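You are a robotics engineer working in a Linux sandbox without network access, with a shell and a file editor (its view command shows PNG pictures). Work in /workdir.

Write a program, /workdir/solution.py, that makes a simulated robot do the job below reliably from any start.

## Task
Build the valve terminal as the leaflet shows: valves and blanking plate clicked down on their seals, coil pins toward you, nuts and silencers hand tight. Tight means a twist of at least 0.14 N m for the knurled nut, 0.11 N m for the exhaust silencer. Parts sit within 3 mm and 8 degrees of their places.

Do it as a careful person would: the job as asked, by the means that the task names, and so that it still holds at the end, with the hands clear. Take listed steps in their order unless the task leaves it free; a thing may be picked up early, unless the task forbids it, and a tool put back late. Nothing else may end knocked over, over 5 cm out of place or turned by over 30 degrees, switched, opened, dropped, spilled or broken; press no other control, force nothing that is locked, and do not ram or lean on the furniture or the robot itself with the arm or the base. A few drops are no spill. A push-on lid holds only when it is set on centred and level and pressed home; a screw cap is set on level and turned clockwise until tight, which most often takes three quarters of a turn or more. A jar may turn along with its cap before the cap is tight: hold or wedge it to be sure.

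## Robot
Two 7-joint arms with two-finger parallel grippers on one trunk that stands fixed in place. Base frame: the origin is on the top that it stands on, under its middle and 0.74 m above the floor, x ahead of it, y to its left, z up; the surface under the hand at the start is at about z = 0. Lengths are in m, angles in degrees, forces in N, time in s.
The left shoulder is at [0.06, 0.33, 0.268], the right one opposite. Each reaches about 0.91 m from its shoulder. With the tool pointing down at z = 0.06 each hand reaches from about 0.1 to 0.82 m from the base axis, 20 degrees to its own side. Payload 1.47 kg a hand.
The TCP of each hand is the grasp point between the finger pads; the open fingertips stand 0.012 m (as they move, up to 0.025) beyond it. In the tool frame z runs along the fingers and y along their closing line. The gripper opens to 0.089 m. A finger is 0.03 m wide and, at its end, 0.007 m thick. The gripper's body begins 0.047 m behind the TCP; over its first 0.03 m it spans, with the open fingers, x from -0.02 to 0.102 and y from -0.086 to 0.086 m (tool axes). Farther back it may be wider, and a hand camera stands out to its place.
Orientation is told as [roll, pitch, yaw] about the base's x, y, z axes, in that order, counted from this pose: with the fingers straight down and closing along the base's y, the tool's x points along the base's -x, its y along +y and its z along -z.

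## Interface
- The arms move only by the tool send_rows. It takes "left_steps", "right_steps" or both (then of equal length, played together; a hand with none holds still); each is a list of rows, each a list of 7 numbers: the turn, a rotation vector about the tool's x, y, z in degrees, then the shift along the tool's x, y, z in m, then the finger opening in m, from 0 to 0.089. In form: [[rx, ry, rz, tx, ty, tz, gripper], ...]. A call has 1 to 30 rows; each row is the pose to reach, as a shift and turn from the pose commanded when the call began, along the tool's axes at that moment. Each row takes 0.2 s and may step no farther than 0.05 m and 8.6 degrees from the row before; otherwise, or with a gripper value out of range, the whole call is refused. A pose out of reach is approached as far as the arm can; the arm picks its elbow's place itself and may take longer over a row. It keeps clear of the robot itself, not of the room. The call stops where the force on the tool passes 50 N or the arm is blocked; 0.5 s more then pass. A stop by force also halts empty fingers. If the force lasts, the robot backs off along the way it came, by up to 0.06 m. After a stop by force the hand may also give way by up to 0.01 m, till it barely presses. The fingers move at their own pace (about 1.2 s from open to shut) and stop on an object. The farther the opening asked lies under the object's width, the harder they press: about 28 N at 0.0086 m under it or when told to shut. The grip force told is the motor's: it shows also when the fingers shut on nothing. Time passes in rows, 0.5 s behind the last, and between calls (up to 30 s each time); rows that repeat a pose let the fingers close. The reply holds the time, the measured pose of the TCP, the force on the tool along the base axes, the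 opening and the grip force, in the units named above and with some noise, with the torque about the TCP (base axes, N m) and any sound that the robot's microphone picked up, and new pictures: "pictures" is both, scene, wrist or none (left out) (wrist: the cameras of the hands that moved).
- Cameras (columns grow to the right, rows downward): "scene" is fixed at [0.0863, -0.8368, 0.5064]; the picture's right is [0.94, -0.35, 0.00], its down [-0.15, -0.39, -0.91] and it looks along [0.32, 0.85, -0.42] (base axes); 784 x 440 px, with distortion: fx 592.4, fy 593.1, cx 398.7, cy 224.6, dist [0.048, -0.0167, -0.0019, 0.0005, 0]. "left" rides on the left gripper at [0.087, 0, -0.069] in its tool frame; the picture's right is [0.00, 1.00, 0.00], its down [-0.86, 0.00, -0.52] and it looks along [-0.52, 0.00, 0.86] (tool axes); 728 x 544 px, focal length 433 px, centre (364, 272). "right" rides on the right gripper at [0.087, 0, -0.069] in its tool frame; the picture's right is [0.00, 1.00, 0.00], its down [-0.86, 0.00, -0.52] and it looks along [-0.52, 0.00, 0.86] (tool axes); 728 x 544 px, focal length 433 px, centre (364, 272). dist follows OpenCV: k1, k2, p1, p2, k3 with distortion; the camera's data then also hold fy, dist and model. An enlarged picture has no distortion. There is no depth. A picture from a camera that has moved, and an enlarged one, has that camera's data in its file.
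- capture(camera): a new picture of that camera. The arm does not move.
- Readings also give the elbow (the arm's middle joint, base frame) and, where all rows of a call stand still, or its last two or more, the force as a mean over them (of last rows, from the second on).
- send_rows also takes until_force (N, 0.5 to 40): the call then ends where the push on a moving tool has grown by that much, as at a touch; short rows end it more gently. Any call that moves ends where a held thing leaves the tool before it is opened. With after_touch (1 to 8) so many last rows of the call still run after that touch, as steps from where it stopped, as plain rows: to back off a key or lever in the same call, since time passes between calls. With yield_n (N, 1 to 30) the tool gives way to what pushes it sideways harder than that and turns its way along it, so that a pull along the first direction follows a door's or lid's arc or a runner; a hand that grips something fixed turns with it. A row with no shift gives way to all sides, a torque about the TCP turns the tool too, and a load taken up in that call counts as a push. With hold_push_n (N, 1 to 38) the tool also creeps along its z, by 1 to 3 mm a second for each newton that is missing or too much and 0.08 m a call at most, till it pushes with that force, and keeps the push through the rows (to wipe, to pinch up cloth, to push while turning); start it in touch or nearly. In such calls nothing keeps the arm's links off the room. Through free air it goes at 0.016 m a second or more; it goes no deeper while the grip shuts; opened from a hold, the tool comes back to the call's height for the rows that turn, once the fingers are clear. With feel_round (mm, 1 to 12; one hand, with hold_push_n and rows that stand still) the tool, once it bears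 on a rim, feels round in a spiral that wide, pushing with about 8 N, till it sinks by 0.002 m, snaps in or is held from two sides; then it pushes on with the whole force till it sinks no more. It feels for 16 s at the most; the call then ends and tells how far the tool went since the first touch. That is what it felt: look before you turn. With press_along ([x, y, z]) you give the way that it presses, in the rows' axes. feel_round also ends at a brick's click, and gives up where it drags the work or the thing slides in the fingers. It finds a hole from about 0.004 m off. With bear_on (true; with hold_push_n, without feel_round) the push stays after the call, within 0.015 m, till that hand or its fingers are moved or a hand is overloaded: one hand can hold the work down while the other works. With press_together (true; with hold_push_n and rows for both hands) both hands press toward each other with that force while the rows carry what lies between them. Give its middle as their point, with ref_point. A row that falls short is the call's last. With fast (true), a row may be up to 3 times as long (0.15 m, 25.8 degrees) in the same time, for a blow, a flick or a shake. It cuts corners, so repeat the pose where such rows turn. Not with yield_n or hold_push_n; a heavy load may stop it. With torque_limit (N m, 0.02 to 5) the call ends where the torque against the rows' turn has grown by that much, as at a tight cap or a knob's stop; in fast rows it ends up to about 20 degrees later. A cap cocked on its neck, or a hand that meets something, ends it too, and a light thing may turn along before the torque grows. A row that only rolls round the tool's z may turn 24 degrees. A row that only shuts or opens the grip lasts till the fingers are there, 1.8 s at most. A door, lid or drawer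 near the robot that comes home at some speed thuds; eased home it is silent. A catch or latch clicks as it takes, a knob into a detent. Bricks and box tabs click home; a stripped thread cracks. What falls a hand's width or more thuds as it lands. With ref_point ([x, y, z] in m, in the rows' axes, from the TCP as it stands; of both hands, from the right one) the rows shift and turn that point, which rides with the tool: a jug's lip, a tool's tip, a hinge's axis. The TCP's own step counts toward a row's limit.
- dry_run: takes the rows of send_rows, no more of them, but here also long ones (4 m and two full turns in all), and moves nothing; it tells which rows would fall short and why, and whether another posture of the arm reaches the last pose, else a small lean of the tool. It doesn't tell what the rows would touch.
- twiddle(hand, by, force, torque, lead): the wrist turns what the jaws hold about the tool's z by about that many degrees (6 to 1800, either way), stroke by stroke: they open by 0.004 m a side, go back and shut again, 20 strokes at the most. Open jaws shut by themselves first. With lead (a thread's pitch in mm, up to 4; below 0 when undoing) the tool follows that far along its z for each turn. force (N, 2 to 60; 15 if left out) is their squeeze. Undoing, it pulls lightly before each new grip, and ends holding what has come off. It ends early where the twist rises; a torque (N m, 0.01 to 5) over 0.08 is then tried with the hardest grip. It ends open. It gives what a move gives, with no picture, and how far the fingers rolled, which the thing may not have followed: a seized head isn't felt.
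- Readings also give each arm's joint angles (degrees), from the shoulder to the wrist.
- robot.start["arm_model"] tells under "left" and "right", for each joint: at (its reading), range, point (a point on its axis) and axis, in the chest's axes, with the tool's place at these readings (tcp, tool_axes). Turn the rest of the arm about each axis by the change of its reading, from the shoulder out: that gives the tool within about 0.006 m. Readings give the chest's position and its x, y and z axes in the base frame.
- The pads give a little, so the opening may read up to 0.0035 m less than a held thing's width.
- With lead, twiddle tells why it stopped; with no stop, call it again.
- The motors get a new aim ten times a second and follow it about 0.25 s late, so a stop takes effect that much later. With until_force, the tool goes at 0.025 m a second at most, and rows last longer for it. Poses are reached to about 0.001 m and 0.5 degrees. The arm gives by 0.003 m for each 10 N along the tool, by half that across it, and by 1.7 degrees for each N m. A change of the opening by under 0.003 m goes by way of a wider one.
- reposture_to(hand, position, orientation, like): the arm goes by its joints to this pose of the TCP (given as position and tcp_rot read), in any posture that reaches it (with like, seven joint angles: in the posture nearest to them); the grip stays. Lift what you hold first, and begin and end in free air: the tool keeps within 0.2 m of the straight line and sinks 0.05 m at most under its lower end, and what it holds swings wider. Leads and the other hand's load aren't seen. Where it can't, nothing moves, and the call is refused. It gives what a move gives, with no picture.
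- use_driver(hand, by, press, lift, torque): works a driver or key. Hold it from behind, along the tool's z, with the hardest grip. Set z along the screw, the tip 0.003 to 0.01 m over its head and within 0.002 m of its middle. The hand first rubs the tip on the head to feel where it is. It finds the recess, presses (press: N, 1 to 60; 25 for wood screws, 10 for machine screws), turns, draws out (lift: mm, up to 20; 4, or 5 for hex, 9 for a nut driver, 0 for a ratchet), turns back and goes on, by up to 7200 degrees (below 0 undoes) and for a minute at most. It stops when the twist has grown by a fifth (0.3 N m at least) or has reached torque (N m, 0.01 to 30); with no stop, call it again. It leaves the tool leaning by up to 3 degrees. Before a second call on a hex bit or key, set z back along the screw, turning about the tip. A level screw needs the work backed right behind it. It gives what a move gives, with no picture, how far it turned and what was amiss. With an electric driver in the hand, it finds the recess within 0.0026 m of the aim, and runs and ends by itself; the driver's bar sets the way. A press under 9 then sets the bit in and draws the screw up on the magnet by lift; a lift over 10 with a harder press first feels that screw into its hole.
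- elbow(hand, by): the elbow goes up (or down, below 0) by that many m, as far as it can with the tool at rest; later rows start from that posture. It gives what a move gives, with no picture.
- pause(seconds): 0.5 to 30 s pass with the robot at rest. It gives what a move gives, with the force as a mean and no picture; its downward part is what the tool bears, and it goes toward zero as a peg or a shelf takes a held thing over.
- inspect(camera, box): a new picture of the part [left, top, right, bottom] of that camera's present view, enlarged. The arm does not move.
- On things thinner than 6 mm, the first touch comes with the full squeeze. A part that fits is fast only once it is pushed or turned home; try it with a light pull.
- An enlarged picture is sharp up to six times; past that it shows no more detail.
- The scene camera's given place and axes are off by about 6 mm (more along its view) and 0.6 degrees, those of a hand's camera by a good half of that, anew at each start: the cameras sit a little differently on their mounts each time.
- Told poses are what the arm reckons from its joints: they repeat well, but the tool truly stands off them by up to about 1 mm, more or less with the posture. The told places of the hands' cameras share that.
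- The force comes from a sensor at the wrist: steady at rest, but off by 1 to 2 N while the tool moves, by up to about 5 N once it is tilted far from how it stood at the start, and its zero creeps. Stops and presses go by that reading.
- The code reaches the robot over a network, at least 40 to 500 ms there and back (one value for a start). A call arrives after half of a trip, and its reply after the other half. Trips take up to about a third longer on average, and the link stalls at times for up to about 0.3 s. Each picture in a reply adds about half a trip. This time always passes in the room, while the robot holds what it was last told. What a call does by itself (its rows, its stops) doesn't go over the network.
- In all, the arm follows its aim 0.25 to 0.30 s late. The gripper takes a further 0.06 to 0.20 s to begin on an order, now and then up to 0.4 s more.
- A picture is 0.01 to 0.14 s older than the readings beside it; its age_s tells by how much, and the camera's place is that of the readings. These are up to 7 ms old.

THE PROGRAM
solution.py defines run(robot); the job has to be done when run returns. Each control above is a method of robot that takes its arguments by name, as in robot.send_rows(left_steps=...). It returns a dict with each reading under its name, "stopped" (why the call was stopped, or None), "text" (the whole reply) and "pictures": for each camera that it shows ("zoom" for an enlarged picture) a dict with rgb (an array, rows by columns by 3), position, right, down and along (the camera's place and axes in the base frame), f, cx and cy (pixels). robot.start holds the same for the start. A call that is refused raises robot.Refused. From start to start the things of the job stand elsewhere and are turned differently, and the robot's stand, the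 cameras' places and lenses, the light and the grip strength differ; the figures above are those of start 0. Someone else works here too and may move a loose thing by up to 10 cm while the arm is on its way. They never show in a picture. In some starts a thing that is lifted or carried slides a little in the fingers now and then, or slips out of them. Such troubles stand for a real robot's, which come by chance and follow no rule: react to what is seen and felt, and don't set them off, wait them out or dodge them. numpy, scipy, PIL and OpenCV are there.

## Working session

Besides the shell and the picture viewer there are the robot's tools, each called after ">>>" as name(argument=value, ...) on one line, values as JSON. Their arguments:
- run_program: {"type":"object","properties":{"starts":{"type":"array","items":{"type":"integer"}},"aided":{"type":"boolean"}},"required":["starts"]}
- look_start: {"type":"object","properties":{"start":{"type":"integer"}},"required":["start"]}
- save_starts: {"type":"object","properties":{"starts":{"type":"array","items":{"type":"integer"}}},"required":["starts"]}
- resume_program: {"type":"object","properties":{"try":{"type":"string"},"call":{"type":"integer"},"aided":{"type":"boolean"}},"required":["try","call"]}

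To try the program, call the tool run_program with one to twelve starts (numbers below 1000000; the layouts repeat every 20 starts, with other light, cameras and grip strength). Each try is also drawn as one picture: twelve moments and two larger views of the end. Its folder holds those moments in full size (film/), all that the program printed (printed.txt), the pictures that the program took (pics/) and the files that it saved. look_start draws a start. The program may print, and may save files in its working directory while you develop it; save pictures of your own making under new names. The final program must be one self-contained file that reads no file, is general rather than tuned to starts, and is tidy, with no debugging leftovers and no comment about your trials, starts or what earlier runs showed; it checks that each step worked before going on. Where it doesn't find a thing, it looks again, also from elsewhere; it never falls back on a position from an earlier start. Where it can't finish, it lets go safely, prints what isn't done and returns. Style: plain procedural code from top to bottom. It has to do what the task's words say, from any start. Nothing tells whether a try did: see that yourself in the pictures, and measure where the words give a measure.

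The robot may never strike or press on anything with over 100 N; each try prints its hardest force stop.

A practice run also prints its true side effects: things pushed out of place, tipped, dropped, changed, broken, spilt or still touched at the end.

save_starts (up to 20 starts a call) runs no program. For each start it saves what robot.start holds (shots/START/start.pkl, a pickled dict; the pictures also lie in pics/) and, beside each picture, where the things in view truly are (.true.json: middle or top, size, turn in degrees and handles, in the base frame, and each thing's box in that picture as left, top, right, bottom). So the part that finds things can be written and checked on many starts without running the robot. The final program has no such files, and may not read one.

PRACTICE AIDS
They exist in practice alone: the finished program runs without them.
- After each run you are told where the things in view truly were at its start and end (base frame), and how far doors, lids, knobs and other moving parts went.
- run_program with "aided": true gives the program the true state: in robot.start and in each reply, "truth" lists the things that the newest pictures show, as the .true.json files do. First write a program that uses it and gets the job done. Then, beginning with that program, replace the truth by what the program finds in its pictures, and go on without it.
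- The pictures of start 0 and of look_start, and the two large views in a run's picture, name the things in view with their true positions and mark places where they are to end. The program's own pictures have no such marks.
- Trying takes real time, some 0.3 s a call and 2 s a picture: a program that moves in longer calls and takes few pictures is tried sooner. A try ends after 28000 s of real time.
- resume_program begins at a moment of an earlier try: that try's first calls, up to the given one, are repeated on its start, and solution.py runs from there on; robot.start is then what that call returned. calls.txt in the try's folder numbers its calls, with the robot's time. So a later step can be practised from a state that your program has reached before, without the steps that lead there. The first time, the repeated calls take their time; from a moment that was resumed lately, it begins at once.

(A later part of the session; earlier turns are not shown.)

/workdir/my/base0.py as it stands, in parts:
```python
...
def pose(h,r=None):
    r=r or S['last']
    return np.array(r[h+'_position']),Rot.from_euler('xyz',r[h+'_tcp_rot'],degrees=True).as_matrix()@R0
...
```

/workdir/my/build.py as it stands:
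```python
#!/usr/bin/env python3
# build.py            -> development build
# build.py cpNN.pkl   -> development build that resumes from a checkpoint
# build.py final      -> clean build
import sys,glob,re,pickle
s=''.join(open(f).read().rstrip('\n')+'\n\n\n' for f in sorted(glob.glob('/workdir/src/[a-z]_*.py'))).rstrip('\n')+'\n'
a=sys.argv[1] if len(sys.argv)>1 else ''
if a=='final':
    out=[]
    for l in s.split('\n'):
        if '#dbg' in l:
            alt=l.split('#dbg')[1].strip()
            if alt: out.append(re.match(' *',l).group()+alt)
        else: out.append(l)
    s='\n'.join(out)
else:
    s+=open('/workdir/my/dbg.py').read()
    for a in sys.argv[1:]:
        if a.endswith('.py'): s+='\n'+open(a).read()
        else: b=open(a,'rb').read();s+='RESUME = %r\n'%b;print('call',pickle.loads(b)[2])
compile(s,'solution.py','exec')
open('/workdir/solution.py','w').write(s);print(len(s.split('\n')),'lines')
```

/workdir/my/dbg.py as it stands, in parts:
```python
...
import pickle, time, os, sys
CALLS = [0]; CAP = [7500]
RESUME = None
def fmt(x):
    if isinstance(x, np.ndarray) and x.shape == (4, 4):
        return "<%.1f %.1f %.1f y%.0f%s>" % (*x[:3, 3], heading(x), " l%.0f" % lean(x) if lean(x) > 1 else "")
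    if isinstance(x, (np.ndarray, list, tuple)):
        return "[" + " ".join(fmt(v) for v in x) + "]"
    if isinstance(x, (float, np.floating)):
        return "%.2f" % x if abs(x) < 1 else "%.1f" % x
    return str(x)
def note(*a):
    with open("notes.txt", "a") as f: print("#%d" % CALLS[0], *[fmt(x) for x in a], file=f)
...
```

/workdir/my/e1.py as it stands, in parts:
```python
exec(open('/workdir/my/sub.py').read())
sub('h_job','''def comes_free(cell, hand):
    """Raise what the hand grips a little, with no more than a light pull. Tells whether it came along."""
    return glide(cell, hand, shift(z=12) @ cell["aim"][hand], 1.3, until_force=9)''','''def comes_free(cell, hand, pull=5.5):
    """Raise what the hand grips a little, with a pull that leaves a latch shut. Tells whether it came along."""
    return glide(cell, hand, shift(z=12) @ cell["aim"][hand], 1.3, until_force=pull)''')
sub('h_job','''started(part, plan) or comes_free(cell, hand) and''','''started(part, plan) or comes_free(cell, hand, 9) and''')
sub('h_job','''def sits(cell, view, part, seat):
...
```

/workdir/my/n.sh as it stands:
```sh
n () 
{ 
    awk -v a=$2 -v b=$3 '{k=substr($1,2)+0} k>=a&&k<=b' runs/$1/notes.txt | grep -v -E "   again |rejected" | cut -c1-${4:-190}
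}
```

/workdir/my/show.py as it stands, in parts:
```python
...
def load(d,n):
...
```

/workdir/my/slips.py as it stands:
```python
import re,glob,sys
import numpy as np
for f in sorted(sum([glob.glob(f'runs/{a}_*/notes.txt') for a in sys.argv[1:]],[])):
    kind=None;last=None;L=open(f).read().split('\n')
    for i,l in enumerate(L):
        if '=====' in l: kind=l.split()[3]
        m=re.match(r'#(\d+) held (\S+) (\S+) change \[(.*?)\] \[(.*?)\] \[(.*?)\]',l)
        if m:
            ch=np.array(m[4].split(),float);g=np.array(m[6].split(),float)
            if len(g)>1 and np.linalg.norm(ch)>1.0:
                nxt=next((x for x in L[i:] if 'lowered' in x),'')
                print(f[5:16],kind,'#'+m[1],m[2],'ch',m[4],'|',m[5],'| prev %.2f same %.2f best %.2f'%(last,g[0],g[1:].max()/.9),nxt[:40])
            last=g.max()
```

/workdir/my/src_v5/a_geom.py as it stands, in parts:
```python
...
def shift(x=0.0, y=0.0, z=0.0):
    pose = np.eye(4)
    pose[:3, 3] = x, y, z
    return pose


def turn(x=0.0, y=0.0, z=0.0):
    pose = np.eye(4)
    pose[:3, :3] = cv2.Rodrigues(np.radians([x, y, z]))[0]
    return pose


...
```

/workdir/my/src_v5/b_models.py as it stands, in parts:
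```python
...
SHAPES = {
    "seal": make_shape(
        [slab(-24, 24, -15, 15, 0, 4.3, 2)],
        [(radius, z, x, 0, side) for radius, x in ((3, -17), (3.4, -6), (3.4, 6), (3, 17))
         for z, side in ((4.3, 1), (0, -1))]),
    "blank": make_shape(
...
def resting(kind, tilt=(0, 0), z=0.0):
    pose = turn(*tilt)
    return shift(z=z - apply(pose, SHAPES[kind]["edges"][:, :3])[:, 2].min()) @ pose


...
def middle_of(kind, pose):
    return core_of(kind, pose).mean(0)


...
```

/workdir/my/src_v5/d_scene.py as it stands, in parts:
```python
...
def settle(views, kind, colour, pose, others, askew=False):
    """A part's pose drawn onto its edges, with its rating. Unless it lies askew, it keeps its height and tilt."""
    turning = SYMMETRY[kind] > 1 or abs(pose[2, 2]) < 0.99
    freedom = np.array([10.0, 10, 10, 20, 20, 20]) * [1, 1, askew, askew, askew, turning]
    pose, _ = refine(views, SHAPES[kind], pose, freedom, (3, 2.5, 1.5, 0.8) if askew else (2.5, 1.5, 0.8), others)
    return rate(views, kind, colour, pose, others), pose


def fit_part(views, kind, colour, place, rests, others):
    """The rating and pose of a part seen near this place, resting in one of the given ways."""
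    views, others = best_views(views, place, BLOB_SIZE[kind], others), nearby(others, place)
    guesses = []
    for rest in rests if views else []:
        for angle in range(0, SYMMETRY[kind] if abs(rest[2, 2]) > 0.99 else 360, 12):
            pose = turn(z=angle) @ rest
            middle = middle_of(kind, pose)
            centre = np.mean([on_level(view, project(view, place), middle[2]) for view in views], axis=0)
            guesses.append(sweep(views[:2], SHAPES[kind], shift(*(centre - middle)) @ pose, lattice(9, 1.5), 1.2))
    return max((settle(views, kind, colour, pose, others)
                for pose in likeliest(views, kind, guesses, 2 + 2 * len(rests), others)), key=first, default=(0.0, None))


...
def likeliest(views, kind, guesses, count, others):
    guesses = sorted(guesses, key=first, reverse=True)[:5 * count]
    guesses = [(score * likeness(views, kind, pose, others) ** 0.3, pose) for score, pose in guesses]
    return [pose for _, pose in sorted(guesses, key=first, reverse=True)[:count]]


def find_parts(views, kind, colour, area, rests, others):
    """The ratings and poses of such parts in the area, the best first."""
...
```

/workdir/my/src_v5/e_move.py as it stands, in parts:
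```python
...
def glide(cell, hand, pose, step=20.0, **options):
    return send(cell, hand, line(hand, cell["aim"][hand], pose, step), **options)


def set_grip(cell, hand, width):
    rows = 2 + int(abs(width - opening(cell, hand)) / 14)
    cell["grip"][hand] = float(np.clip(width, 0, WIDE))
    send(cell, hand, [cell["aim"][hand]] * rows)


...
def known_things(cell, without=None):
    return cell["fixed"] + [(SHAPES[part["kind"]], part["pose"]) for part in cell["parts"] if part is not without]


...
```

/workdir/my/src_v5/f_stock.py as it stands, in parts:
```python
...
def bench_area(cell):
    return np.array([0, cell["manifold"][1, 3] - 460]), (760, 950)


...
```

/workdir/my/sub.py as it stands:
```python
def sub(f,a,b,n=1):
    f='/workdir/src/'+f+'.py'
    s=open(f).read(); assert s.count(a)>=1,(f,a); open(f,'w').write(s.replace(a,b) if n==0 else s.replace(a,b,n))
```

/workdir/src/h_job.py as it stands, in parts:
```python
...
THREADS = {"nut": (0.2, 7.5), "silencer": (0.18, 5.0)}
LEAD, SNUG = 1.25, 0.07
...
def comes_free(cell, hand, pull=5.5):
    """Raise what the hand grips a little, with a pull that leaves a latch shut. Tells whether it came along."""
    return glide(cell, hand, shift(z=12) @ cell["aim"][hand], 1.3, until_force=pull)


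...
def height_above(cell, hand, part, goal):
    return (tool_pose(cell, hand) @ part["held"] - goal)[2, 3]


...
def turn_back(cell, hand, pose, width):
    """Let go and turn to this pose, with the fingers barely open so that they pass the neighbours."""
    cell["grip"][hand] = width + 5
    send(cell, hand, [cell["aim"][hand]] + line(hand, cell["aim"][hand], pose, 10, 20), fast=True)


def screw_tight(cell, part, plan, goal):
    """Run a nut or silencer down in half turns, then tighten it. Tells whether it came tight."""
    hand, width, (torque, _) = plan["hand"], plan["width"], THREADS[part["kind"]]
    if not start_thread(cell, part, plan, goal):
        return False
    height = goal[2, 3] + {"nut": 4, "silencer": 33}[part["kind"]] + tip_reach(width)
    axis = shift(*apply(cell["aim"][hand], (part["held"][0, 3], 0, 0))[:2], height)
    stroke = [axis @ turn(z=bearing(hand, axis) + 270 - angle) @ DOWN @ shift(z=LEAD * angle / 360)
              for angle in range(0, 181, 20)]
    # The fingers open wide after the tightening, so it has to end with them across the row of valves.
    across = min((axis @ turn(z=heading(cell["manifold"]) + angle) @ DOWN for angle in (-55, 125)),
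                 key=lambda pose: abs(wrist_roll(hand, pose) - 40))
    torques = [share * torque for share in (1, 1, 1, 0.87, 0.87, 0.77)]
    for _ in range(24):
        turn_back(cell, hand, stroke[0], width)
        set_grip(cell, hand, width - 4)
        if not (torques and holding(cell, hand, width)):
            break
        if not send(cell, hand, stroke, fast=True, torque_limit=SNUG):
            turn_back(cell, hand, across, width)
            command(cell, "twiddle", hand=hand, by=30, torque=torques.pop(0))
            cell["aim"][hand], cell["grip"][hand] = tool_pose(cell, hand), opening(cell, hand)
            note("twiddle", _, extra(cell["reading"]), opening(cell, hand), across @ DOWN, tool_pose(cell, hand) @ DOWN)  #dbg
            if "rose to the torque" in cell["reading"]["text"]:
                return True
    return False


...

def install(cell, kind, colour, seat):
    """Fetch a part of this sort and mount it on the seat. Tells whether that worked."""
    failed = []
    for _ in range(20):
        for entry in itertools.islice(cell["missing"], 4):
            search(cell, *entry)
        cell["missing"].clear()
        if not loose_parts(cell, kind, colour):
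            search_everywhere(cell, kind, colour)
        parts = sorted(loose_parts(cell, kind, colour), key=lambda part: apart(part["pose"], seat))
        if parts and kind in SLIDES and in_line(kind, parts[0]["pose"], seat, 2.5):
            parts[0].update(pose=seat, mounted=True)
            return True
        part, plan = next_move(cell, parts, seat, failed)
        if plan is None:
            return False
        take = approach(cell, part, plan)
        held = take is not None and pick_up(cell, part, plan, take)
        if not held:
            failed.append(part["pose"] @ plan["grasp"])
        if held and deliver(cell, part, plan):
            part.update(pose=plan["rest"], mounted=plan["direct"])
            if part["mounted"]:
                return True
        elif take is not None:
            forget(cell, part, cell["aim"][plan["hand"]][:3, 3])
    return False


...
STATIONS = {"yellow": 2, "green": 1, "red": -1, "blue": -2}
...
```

```bash
cd /workdir; cat > my/e2.py <<'E'
exec(open('/workdir/my/sub.py').read())
sub('h_job','''def comes_free(cell, hand, pull=5.5):
    """Raise what the hand grips a little, with a pull that leaves a latch shut. Tells whether it came along."""
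    return glide(cell, hand, shift(z=12) @ cell["aim"][hand], 1.3, until_force=pull)''','''def comes_free(cell, hand, pull=4.0):
    """Raise what the hand grips a little, with no more than a light pull. Tells whether it came along."""
    push = max(0, cell["reading"][hand + "_contact_force"][2])
    return glide(cell, hand, shift(z=12) @ cell["aim"][hand], 1.0, until_force=min(40, pull + push))''')
sub('h_job','comes_free(cell, hand, 9)','comes_free(cell, hand, 7)')
sub('h_job','''    for _ in range(24):
        turn_back(cell, hand, stroke[0], width)
        set_grip(cell, hand, width - 4)
''','''    for count in range(24):
        turn_back(cell, hand, stroke[0], width)
        # The pads may slide round on a part that is down already, so the grip hardens once it should be.
        set_grip(cell, hand, width - 5 - np.clip(count - half_turns, 0, 4))
''')
sub('h_job','''    height = goal[2, 3] + {"nut": 4''','''    half_turns = 2 * height_above(cell, hand, part, goal) / LEAD
    height = goal[2, 3] + {"nut": 4''')
sub('h_job','note("twiddle", _,','note("twiddle", count, half_turns,')
sub('h_job','''            parts[0].update(pose=seat, mounted=True)
            return True
''','''            parts[0].update(pose=seat, mounted=True)
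            return True
        if parts and kind in THREADS:
            parts[0]["pose"] = on_thread(kind, parts[0]["pose"], seat)
''')
sub('h_job','''def install(cell''','''def on_thread(kind, pose, seat):
    """The pose of a nut or silencer, set straight if it is seen about on the thread of this seat."""
    x, y, z = middle_of(kind, pose) - middle_of(kind, seat)
    caught = np.hypot(x, y) < 3.5 and -3 < z < THREADS[kind][1] - 1 and abs(pose[2, 2]) > 0.95
    return shift(x / 2, y / 2, max(z, 0)) @ seat if caught else pose


def install(cell''')
E
python3 my/e2.py; python3 my/build.py; for r in runs/027_*; do echo -n "$r "; grep " last " $r/notes.txt | grep -v seal | awk '{if($4<s||!s)s=$4; if($5>o)o=$5; if($6>a)a=$6} END{print s,o,a}'; done; python3 my/slips.py 027 | tail -30; grep -h " twiddle " runs/027_*/notes.txt | grep -v "rose to" | cut -c1-230 | head -8
```

```text
1821 lines
runs/027_start36 0.61 1.7 4.5
runs/027_start39 0.53 1.9 6.5
runs/027_start51 0.57 1.5 3.4
runs/027_start55 0.57 1.9 3.6
runs/027_start61 0.57 1.6 4.7
runs/027_start66   
runs/027_start74 0.60 1.3 3.9
runs/027_start78 0.65 1.4 2.6
027_start36 valve #159 0.90 ch -0.09 -0.08 15.9 | 0.09 0.83 -0.09 | prev 0.59 same 0.22 best 0.56 #168 lowered [0.15 0.47 2.7] [0.40 0.20 
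027_start36 silencer #644 0.91 ch 1.3 0.47 10.2 | -0.34 -0.14 -0.00 | prev 0.54 same 0.32 best 0.51 #647 lowered [0.16 0.50 10.2] [0.20 -0.4
027_start39 nut #541 0.89 ch 1.6 -0.03 -0.00 | -0.00 -0.01 0.00 | prev 0.58 same 0.50 best 0.51 #548 lowered [0.76 0.14 11.3] [0.30 -0.5
027_start39 nut #728 0.96 ch 4.7 1.5 -1.3 | -0.00 0.30 0.00 | prev 0.21 same 0.26 best 0.38 #731 lowered [-0.29 1.3 2.9] [1.1 -0.20 
027_start74 valve #203 0.96 ch -0.37 0.32 4.0 | -0.10 0.56 -0.33 | prev 0.64 same 0.38 best 0.63 #206 lowered [0.15 -0.34 4.9] [-0.10 -0.
#396 twiddle 10 [fingers rolled: 30.0 strokes: 1] 28.5 <399.4 -8.3 120.4 y-55> <398.9 -8.1 120.6 y-85>
#401 twiddle 11 [fingers rolled: 30.0 strokes: 1] 28.5 <399.4 -8.3 120.4 y-55> <398.8 -7.7 121.0 y-85>
#465 twiddle 10 [fingers rolled: 30.0 strokes: 1] 28.5 <398.7 -44.7 120.5 y-55> <399.2 -44.9 120.2 y-85>
#529 twiddle 10 [fingers rolled: 30.0 strokes: 1] 28.5 <398.7 -115.8 120.6 y-55> <398.9 -115.7 120.3 y-85>
#705 twiddle 10 [fingers rolled: 30.0 strokes: 1] 28.8 <399.9 -116.4 120.4 y-55> <399.6 -116.0 120.3 y-85>
#794 twiddle 11 [fingers rolled: 30.0 strokes: 1] 28.8 <400.7 -152.4 120.5 y-55> <400.5 -152.3 120.4 y-85>
#507 twiddle 10 [fingers rolled: 30.0 strokes: 1] 29.2 <398.3 84.6 120.5 y125> <398.7 84.8 120.5 y95>
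#460 twiddle 10 [fingers rolled: 30.0 strokes: 1] 29.3 <349.6 -9.2 120.5 y-55> <349.4 -9.5 120.1 y-84>
```

```bash
cd /workdir; . my/n.sh; n 027_start39 488 560 170 | grep -v -E "held|marks| off " | head -40;  n 027_start36 222 260 170 | grep -v -E "held|marks| off "; n 027_start66 276 300 170 | grep -v -E "held|marks| off "
```

```text
#491 sits 0.62 1.0 [0.04 -1.0 0.13] [-0.97 0.25 0.00] 
#491 ===== 15 nut grey t 891.9 real 1336
#493 plan left direct 12.3 w 18.6 <219.2 -210.9 0.0 y-0> <219.2 -210.9 26.7 y-160> <399.3 -44.7 118.0 y-123> <399.3 -44.7 91.3 y37> 0
#495 close look True True [0.74 0.66 0.00] 0.00 
#507    > left hand out of reach, approached as far as the arm can: row 8 (row 8: the arm would meet the other arm; short by 0.001 m and 5.0 degrees)
#508    > left hand out of reach, approached as far as the arm can: row 1 (row 1: the arm would meet the other arm; short by 0.001 m and 6.0 degrees)
#512    > left hand out of reach, approached as far as the arm can: row 24 (row 24: the arm would meet the other arm; short by 0.009 m and 1.0 degrees)
#513    > left hand out of reach, approached as far as the arm can: row 1 (row 1: the arm would meet the other arm; short by 0.008 m and 1.0 degrees)
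#516 found nut grey 0.58 <269.0 -279.3 0.0 y-0> True
#517    > left hand out of reach, approached as far as the arm can: row 3 (row 3: the arm would meet the other arm; short by 0.035 m and 1.0 degrees)
#524    > left hand out of reach, approached as far as the arm can: row 1 (row 1: the arm would meet the other arm; short by 0.006 m and 12.0 degrees)
#529 examined nut [269.0 -279.3 12.0] 0.53 <269.3 -279.1 0.0 y-0> 
#529 askew 0.56 <269.3 -279.1 10.1 y120 l177>
#532 plan right direct 8.2 w 18.6 <269.3 -279.1 0.0 y-0> <269.3 -279.1 26.7 y-80> <399.3 -44.7 118.0 y-35> <399.3 -44.7 91.3 y45> 0
#534 close look True True [0.73 -0.48 0.00] 0.00 
#548 lowered [0.76 0.14 11.3] [0.30 -0.50 0.20]
#549 felt [-0.57 1.6 2.1]
#550 first 1.4 [-0.20 -1.1 2.7]
#551 UPSIDE DOWN <365.4 -330.7 0.0 y-100>
#557 lowered [0.69 0.82 1.2] [0.90 -0.30 -0.40]
#222 sits 0.84 1.0 [0.22 0.55 -0.22] [0.06 0.16 -0.17] 
#222 ===== 9 valve blue t 377.8 real 592
#224 plan left direct 3.3 w 50 <304.0 289.3 0.0 y110> <304.0 289.3 27.8 y-160> <390.2 -152.5 62.2 y90> <390.2 -152.5 34.4 y0> 0
#226 close look True True [-0.20 -0.36 0.00] 1.4 
#234 found valve blue 0.53 <297.8 305.9 0.0 y-69> False
#240 examined valve [297.8 307.9 20.0] 0.52 <297.9 305.7 0.0 y-69> 
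#241 plan left direct 7.6 w 50 <297.9 305.7 0.0 y-69> <297.9 305.7 27.8 y-159> <390.2 -152.5 62.2 y-90> <390.2 -152.5 34.4 y0> 0
#243 close look True True [-0.08 -0.06 0.00] 0.09 
#255 lowered [-0.23 -0.61 2.8] [0.20 -0.60 -0.40]
#256 felt [-0.14 -0.45 -0.33]
#260 sits 0.76 1.0 [0.10 -0.29 -0.21] [0.97 -0.13 0.40] 
#260 ===== 10 coil black t 449.9 real 697
#276 sits 0.95 1.0 [1.4 0.37 -0.24] [0.31 0.60 -0.14] 
#276 ===== 11 coil black t 503.6 real 760
#279 plan left rough 64.6 w 44.3 <344.0 -178.4 0.0 y-98> <334.3 -176.9 29.6 y15>
#281 close look True True [0.14 -0.84 0.00] 0.01 
#287 set aside <439.8 169.4 30.2 y45>
#296 found coil black 0.68 <447.1 178.6 0.0 y-61> True
```

```bash
cd /workdir; awk '$1>=224&&$1<=230' runs/027_start36/trace.txt | sed 's/J \[[^]]*\]//; s/; the commanded pose.*//' | cut -c1-250;  awk '$1>=494&&$1<=504' runs/027_start39/trace.txt | sed 's/J \[[^]]*\]//; s/; the commanded pose.*//' | cut -c1-250; python3 my/show.py 027_start36 226 230
```

```text
225 386.4 left <301.8 289.6 99.6 y-160> [-2.2 0.28 -1.4] w 59.5 0.1 F [0.00 0.10 -0.50]  {'fast': True} []
227 390.0 left <303.6 289.6 54.6 y-159> [-1.7 0.36 26.0] w 60.0 0.5 F [-0.60 0.40 1.0]  {'until_force': 7} ["stopped in row 12 (left hand): the force on the tool changed by as much as was asked
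228 391.4 left <303.9 289.3 100.6 y-160> [-0.13 -0.02 -0.41] w 59.5 0.1 F [0.10 -0.20 -0.40]  {} []
229 394.0 left <294.9 313.8 239.9 y-69> [-0.36 1.1 -0.10] w 88.8 0.1 F [0.20 -0.10 -0.30]  {'fast': True} []
494 904.1 left <218.7 -211.0 104.4 y-160> [-0.47 -0.12 -0.54] w 28.4 0.2 F [0.30 0.50 0.60]  {'fast': True} []
496 908.3 left <219.5 -210.6 27.0 y-160> [-0.21 -0.99 -0.01] w 28.4 0.0 F [0.40 0.70 0.70]  {'until_force': 7} []
497 910.2 left <219.4 -210.5 26.9 y-160> [-0.31 -0.89 -0.11] w 18.0 18.3 F [0.40 0.80 0.80]  {} []
499 913.3 left <219.3 -210.0 39.3 y-160> [-0.41 -0.39 0.29] w 18.0 17.9 F [0.10 0.50 0.40]  {'until_force': 9} []
500 915.0 left <218.6 -210.9 105.0 y-160> [-0.57 -0.02 0.06] w 9.2 0.0 F [0.50 1.0 0.30]  {} []
501 915.9 left <218.7 -210.9 104.7 y-160> [-180.5 -166.2 -44.8] w 9.2 0.0 F [0.40 1.0 0.70]  {'fast': True} ['stopped in row 1 (left hand): the held thing left the tool
502 917.6 left <218.7 -210.9 104.6 y-160> [0.00 0.00 -0.10] w 25.2 0.0 F [0.30 1.0 0.70]  {} []
503 918.9 left <219.1 -211.1 124.8 y-160> [0.36 -0.18 0.10] w 25.2 0.1 F [0.40 0.50 0.40]  {} []
504 920.2 left <218.4 -211.4 170.1 y-160> [-0.45 -0.43 0.40] w 25.2 0.0 F [0.40 0.80 0.60]  {} []
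```

View /workdir/my/t.png

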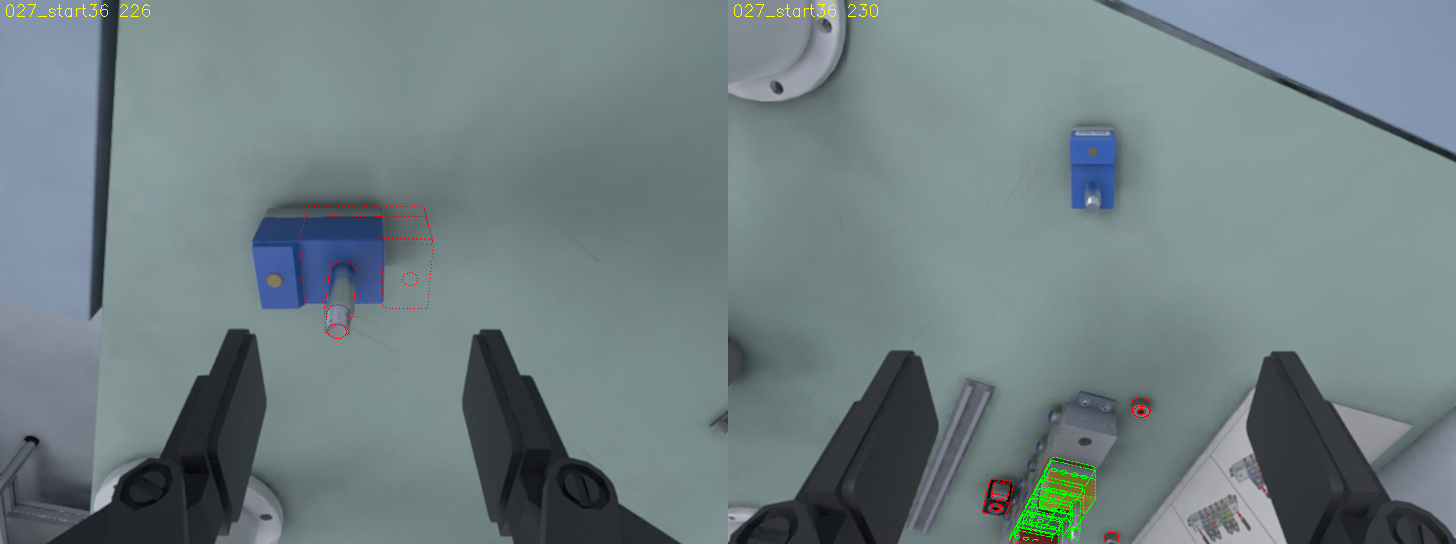

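```bash
cd /workdir; grep "valve blue" runs/027_start36/notes.txt | head; grep -h -E "found valve" runs/027_*/notes.txt runs/024_*/notes.txt | awk '{print $5}' | sort -n | tr '\n' ' '; echo; grep -h -E "again valve" runs/027_*/notes.txt runs/024_*/notes.txt | awk '{print $5}' | sort -n | head -20 | tr '\n' ' '; cat my/t2.py my/off.py
```

```text
#31 found valve blue 0.38 <304.0 289.3 0.0 y110> True
#222 ===== 9 valve blue t 377.8 real 592
#226    again valve blue 0.30 <303.8 289.0 0.0 y111>
#234 found valve blue 0.53 <297.8 305.9 0.0 y-69> False
#243    again valve blue 0.57 <297.8 305.6 0.0 y-69>
0.30 0.35 0.38 0.44 0.49 0.49 0.50 0.51 0.51 0.51 0.51 0.51 0.51 0.51 0.51 0.51 0.51 0.52 0.53 0.53 0.53 0.53 0.53 0.54 0.55 0.55 0.55 0.56 0.56 0.56 0.57 0.57 0.57 0.57 0.58 0.58 0.58 0.59 0.59 0.59 0.59 0.60 0.60 0.60 0.62 0.62 0.62 0.62 0.62 0.62 0.63 0.63 0.64 0.65 0.65 0.65 0.65 0.65 0.65 0.65 0.65 0.66 0.66 0.66 0.66 0.67 0.67 0.68 0.68 0.72 
0.30 0.44 0.45 0.45 0.45 0.46 0.46 0.47 0.48 0.48 0.48 0.48 0.48 0.49 0.49 0.49 0.49 0.49 0.49 0.50 exec(open('/workdir/my/off.py').read())
for s in map(int,sys.argv[1:]):
    V=cal_views(s);M=CAL[s,'left'][1];T=truth_of(s);t0=time.time()
    cell={"parts": [], "fixed": [(SHAPES["robot"], np.eye(4))],"clutter": np.zeros((0, 3)),'mount':{},'backdrop':{},'tint':{},'aim':{h:rest_pose(h) for h in SIDE}}
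    look_from=lambda c,h,p:[v for v in V if v['hand']==h][:len(p)]
    find_manifold=lambda v:M;unwind=lambda *a:0
    note=lambda *a:print(*map(fmt,a)) if a[0]=='rejected' and a[3]>.2 or a[0]=='found' and (a[3]<.4 or a[1] in('silencer','blank')) else 0
    survey(cell)
    print(s,len(cell['parts']),['MISS '+k for k,Q in T if not any(p['kind']==k and apart(p['pose'],Q)<8 for p in cell['parts'])],'t %.0f'%(time.time()-t0))
    o=[];t0=time.time()
    for kind,col,seat in steps():
        seat=cell['manifold']@seat
        if not loose_parts(cell,kind,col): continue
        part=min(loose_parts(cell,kind,col),key=lambda p:apart(p['pose'],seat))
        P=list(itertools.islice(plans(cell,part,seat,[]),1))
        o.append('%s:%s'%(kind[:3],'NONE' if not P else '%s%.0f%s'%(P[0][0]['hand'][0],P[0][0]['cost'],'ROUGH' if P[0][0]['rough'] else ('s' if P[0][1][0]['short']>9 else '') if P[0][1][0]['direct'] else '*t%.0f'%lean(P[0][0]['grasp']@DOWN))))
        part['pose']=seat;part['mounted']=True
    print('  ',*o,'t %.0f'%(time.time()-t0))
import resource;print('Maximum',resource.getrusage(0).ru_maxrss//1000)
import glob,json,pickle,time,sys,os
for f in sorted(glob.glob('/workdir/src/[a-z]_*.py')): exec(compile(open(f).read(),f,'exec'))
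exec(open('/workdir/my/dbg.py').read())
note=lambda *a:print(*map(fmt,a))
np.set_printoptions(precision=2,suppress=True,linewidth=170)
FM=np.ones((544,728),np.uint8)
for s in(0,1):
    P=np.array([(0,500),(40,490),(135,340),(190,340),(215,430),(170,544),(0,544)]);P[:,0]=728-P[:,0] if s else P[:,0];cv2.fillPoly(FM,[P],0)
def loadv(f):
    p=json.load(open(f[:-4]+'.json'));T=np.eye(4);T[:3,:3]=Rotation.from_matrix(np.array([p['right'],p['down'],p['along']]).T).as_matrix();T[:3,3]=np.array(p['position'])*1000
    rgb=cv2.imread(f)[:,:,::-1].copy()
    return dict(rgb=rgb,bytes=rgb.tobytes(),pose=T,told=T,f=p['f'],centre=np.array([p['cx'],p['cy']])-.5,open=FM>0,name=f,hand='left' if 'left' in f else 'right')
def draw(im,v,shape,pose,col=(0,0,255),others=()):
    for u in project(v,apply(pose,visible_edges(v,shape,pose,others)[0])): im[int(round(u[1])),int(round(u[0]))]=col
STARTS=[1,2,3,5,6,9,10,12,13,15,17,19]
def survey_views(s): return [loadv(f) for f in sorted(glob.glob(f'/workdir/runs/007_start{s}/pics/*.png'))[3:]]
KIND={'seal plate':'seal','switching valve':'valve','blanking plate':'blank','solenoid coil':'coil','knurled nut':'nut','exhaust silencer':'silencer'}
def truth_pose(t):
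    k=KIND[t['name']];c=np.array(t['centre'])*1000
    z={'seal':10.3}.get(k,0)
    P=shift(c[0],c[1],z)@turn(z=t.get('yaw',0)+90)
    return P@shift(3) if k=='coil' else P
def truth_of(s):
    L=pickle.load(open(f'/workdir/runs/007_start{s}/log.pkl','rb'));out=[]
    for tr in L[1]+[json.load(open(f)) for f in glob.glob(f'/workdir/shots/{s}/**/*.true.json',recursive=True)]:
        for t in (tr['things'] if isinstance(tr,dict) else tr):
            if t['name'] in KIND:
                P=truth_pose(t)
                if not any(k==KIND[t['name']] and apart(P,Q)<3 for k,Q in out): out.append((KIND[t['name']],P))
    return out
CAL=pickle.load(open('/workdir/my/cal.pkl','rb'))
def cal_views(s):
    V=survey_views(s)
    for v in V: v['pose']=v['told']@CAL[s,v['hand']][0]
    for h in('left','right'):
        W=[v for v in V if v['hand']==h];t=bench_tint(W,CAL[s,h][1])
        for v in W: v['tint']=t
    return V
```

```bash
cd /workdir; grep -E "found valve [a-z]* 0.(3|4[0-4])" runs/0[12]*/notes.txt; cat > my/e3.py <<'E'
exec(open('/workdir/my/sub.py').read())
sub('d_scene','''    return max((settle(views, kind, colour, pose, others)
                for pose in likeliest(views, kind, guesses, 2 + 2 * len(rests), others)), key=first, default=(0.0, None))
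''','''    fits = [settle(views, kind, colour, pose, others) for pose in likeliest(views, kind, guesses, 2 + 2 * len(rests), others)]
    if kind == "valve":
        # A valve looks much the same after half a turn about its stem.
        fits += [settle(views, kind, colour, pose @ shift(18) @ turn(z=180), others) for _, pose in fits]
    return max(fits, key=first, default=(0.0, None))
''')
E
cat > my/t17.py <<'E'
__name__='x'
exec(open('/workdir/my/show.py').read())
for d in sys.argv[1:]:
    d='runs/'+d;N=sorted(int(os.path.basename(f)[1:-4]) for f in glob.glob(f'{d}/v*.pkl'))
    c,_,n=pickle.load(open(d+'/cp00.pkl','rb'))
    V=[load(d,k) for k in N if k<=n][-12:]
    V=[dict(v,pose=v['told']@c['mount'][v['hand']],tint=c['tint'][v['hand']]) for v in V]
    c['fixed']=[(SHAPES[k],p) for k,p in c['fixed']];c['parts']=[p for p in c['parts'] if p['kind']=='seal']
    print(d,*[fmt(find_parts(V,'valve',col,bench_area(c),[resting('valve')],known_things(c))[0]) for col in STATIONS])
E
R=$(grep -l -E "^#[23][0-9] found valve [a-z]* 0.(3|4[0-4])" runs/0[12]*/notes.txt | cut -d/ -f2); python3 my/t17.py $R; python3 my/e3.py; python3 my/t17.py $R
```

```text
runs/012_start4/notes.txt:#924 found valve yellow 0.44 <412.2 303.4 15.0 y-21 l90> True
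runs/015_start33/notes.txt:#31 found valve yellow 0.35 <146.4 -72.8 -0.0 y-0> True
runs/015_start42/notes.txt:#243 found valve green 0.35 <300.1 -150.5 0.0 y-171> True
runs/024_start43/notes.txt:#31 found valve blue 0.30 <181.5 217.3 0.0 y82> True
runs/024_start56/notes.txt:#212 found valve green 0.44 <499.0 211.7 15.0 y15 l90> True
runs/027_start36/notes.txt:#31 found valve blue 0.38 <304.0 289.3 0.0 y110> True
runs/027_start39/notes.txt:#223 found valve green 0.35 <414.4 340.4 24.3 y-12 l108> True
runs/015_start33 [0.35 <146.4 -72.8 -0.0 y-0>] [0.56 <464.8 -7.9 0.0 y-167>] [0.56 <192.3 103.3 0.0 y-167>] [0.56 <471.8 80.8 0.0 y-26>]
runs/024_start43 [0.62 <393.0 258.0 0.0 y-115>] [0.68 <466.0 262.0 0.0 y-158>] [0.67 <527.3 330.4 0.0 y-78>] [0.30 <181.5 217.3 0.0 y82>]
runs/027_start36 [0.52 <143.3 49.9 0.0 y78>] [0.62 <508.4 229.3 0.0 y-17>] [0.65 <312.1 114.7 0.0 y-101>] [0.38 <304.0 289.3 0.0 y110>]
runs/015_start33 [0.35 <146.4 -72.8 -0.0 y-0>] [0.56 <464.8 -7.9 0.0 y-167>] [0.56 <192.3 103.3 0.0 y-167>] [0.56 <471.8 80.8 0.0 y-26>]
runs/024_start43 [0.62 <393.0 258.0 0.0 y-115>] [0.68 <466.0 262.0 0.0 y-158>] [0.67 <527.3 330.4 0.0 y-78>] [0.47 <173.6 228.8 0.0 y-16>]
runs/027_start36 [0.52 <143.3 49.9 0.0 y78>] [0.62 <508.4 229.3 0.0 y-17>] [0.65 <312.1 114.7 0.0 y-101>] [0.58 <297.5 307.0 0.0 y-70>]
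```

```bash
cd /workdir; grep -E "valve yellow" runs/015_start33/notes.txt | head -5;  grep -E "valve blue" runs/024_start43/notes.txt | head -5; python3 my/build.py
```

```text
#31 found valve yellow 0.35 <146.4 -72.8 -0.0 y-0> True
#31 rejected valve yellow 0.11 <675.5 -446.7 0.0 y-12> True
#34    again valve yellow 0.53 <141.5 -72.9 -0.0 y1>
#137    again valve yellow 0.54 <141.6 -72.9 -0.0 y1>
#157 ===== 6 valve yellow t 278.0 real 430
#31 found valve blue 0.30 <181.5 217.3 0.0 y82> True
#204 ===== 9 valve blue t 345.2 real 445
#209    again valve blue 0.58 <172.5 227.0 0.0 y-11>
#212    again valve blue 0.57 <172.8 226.8 0.0 y-11>
#229    again valve blue 0.58 <241.8 -202.5 0.0 y35>
1824 lines
```

```bash
cd /workdir; sed -i 's/CAP = \[7500\]/CAP = [5000]/' my/dbg.py; python3 my/build.py
```

```text
1824 lines
```

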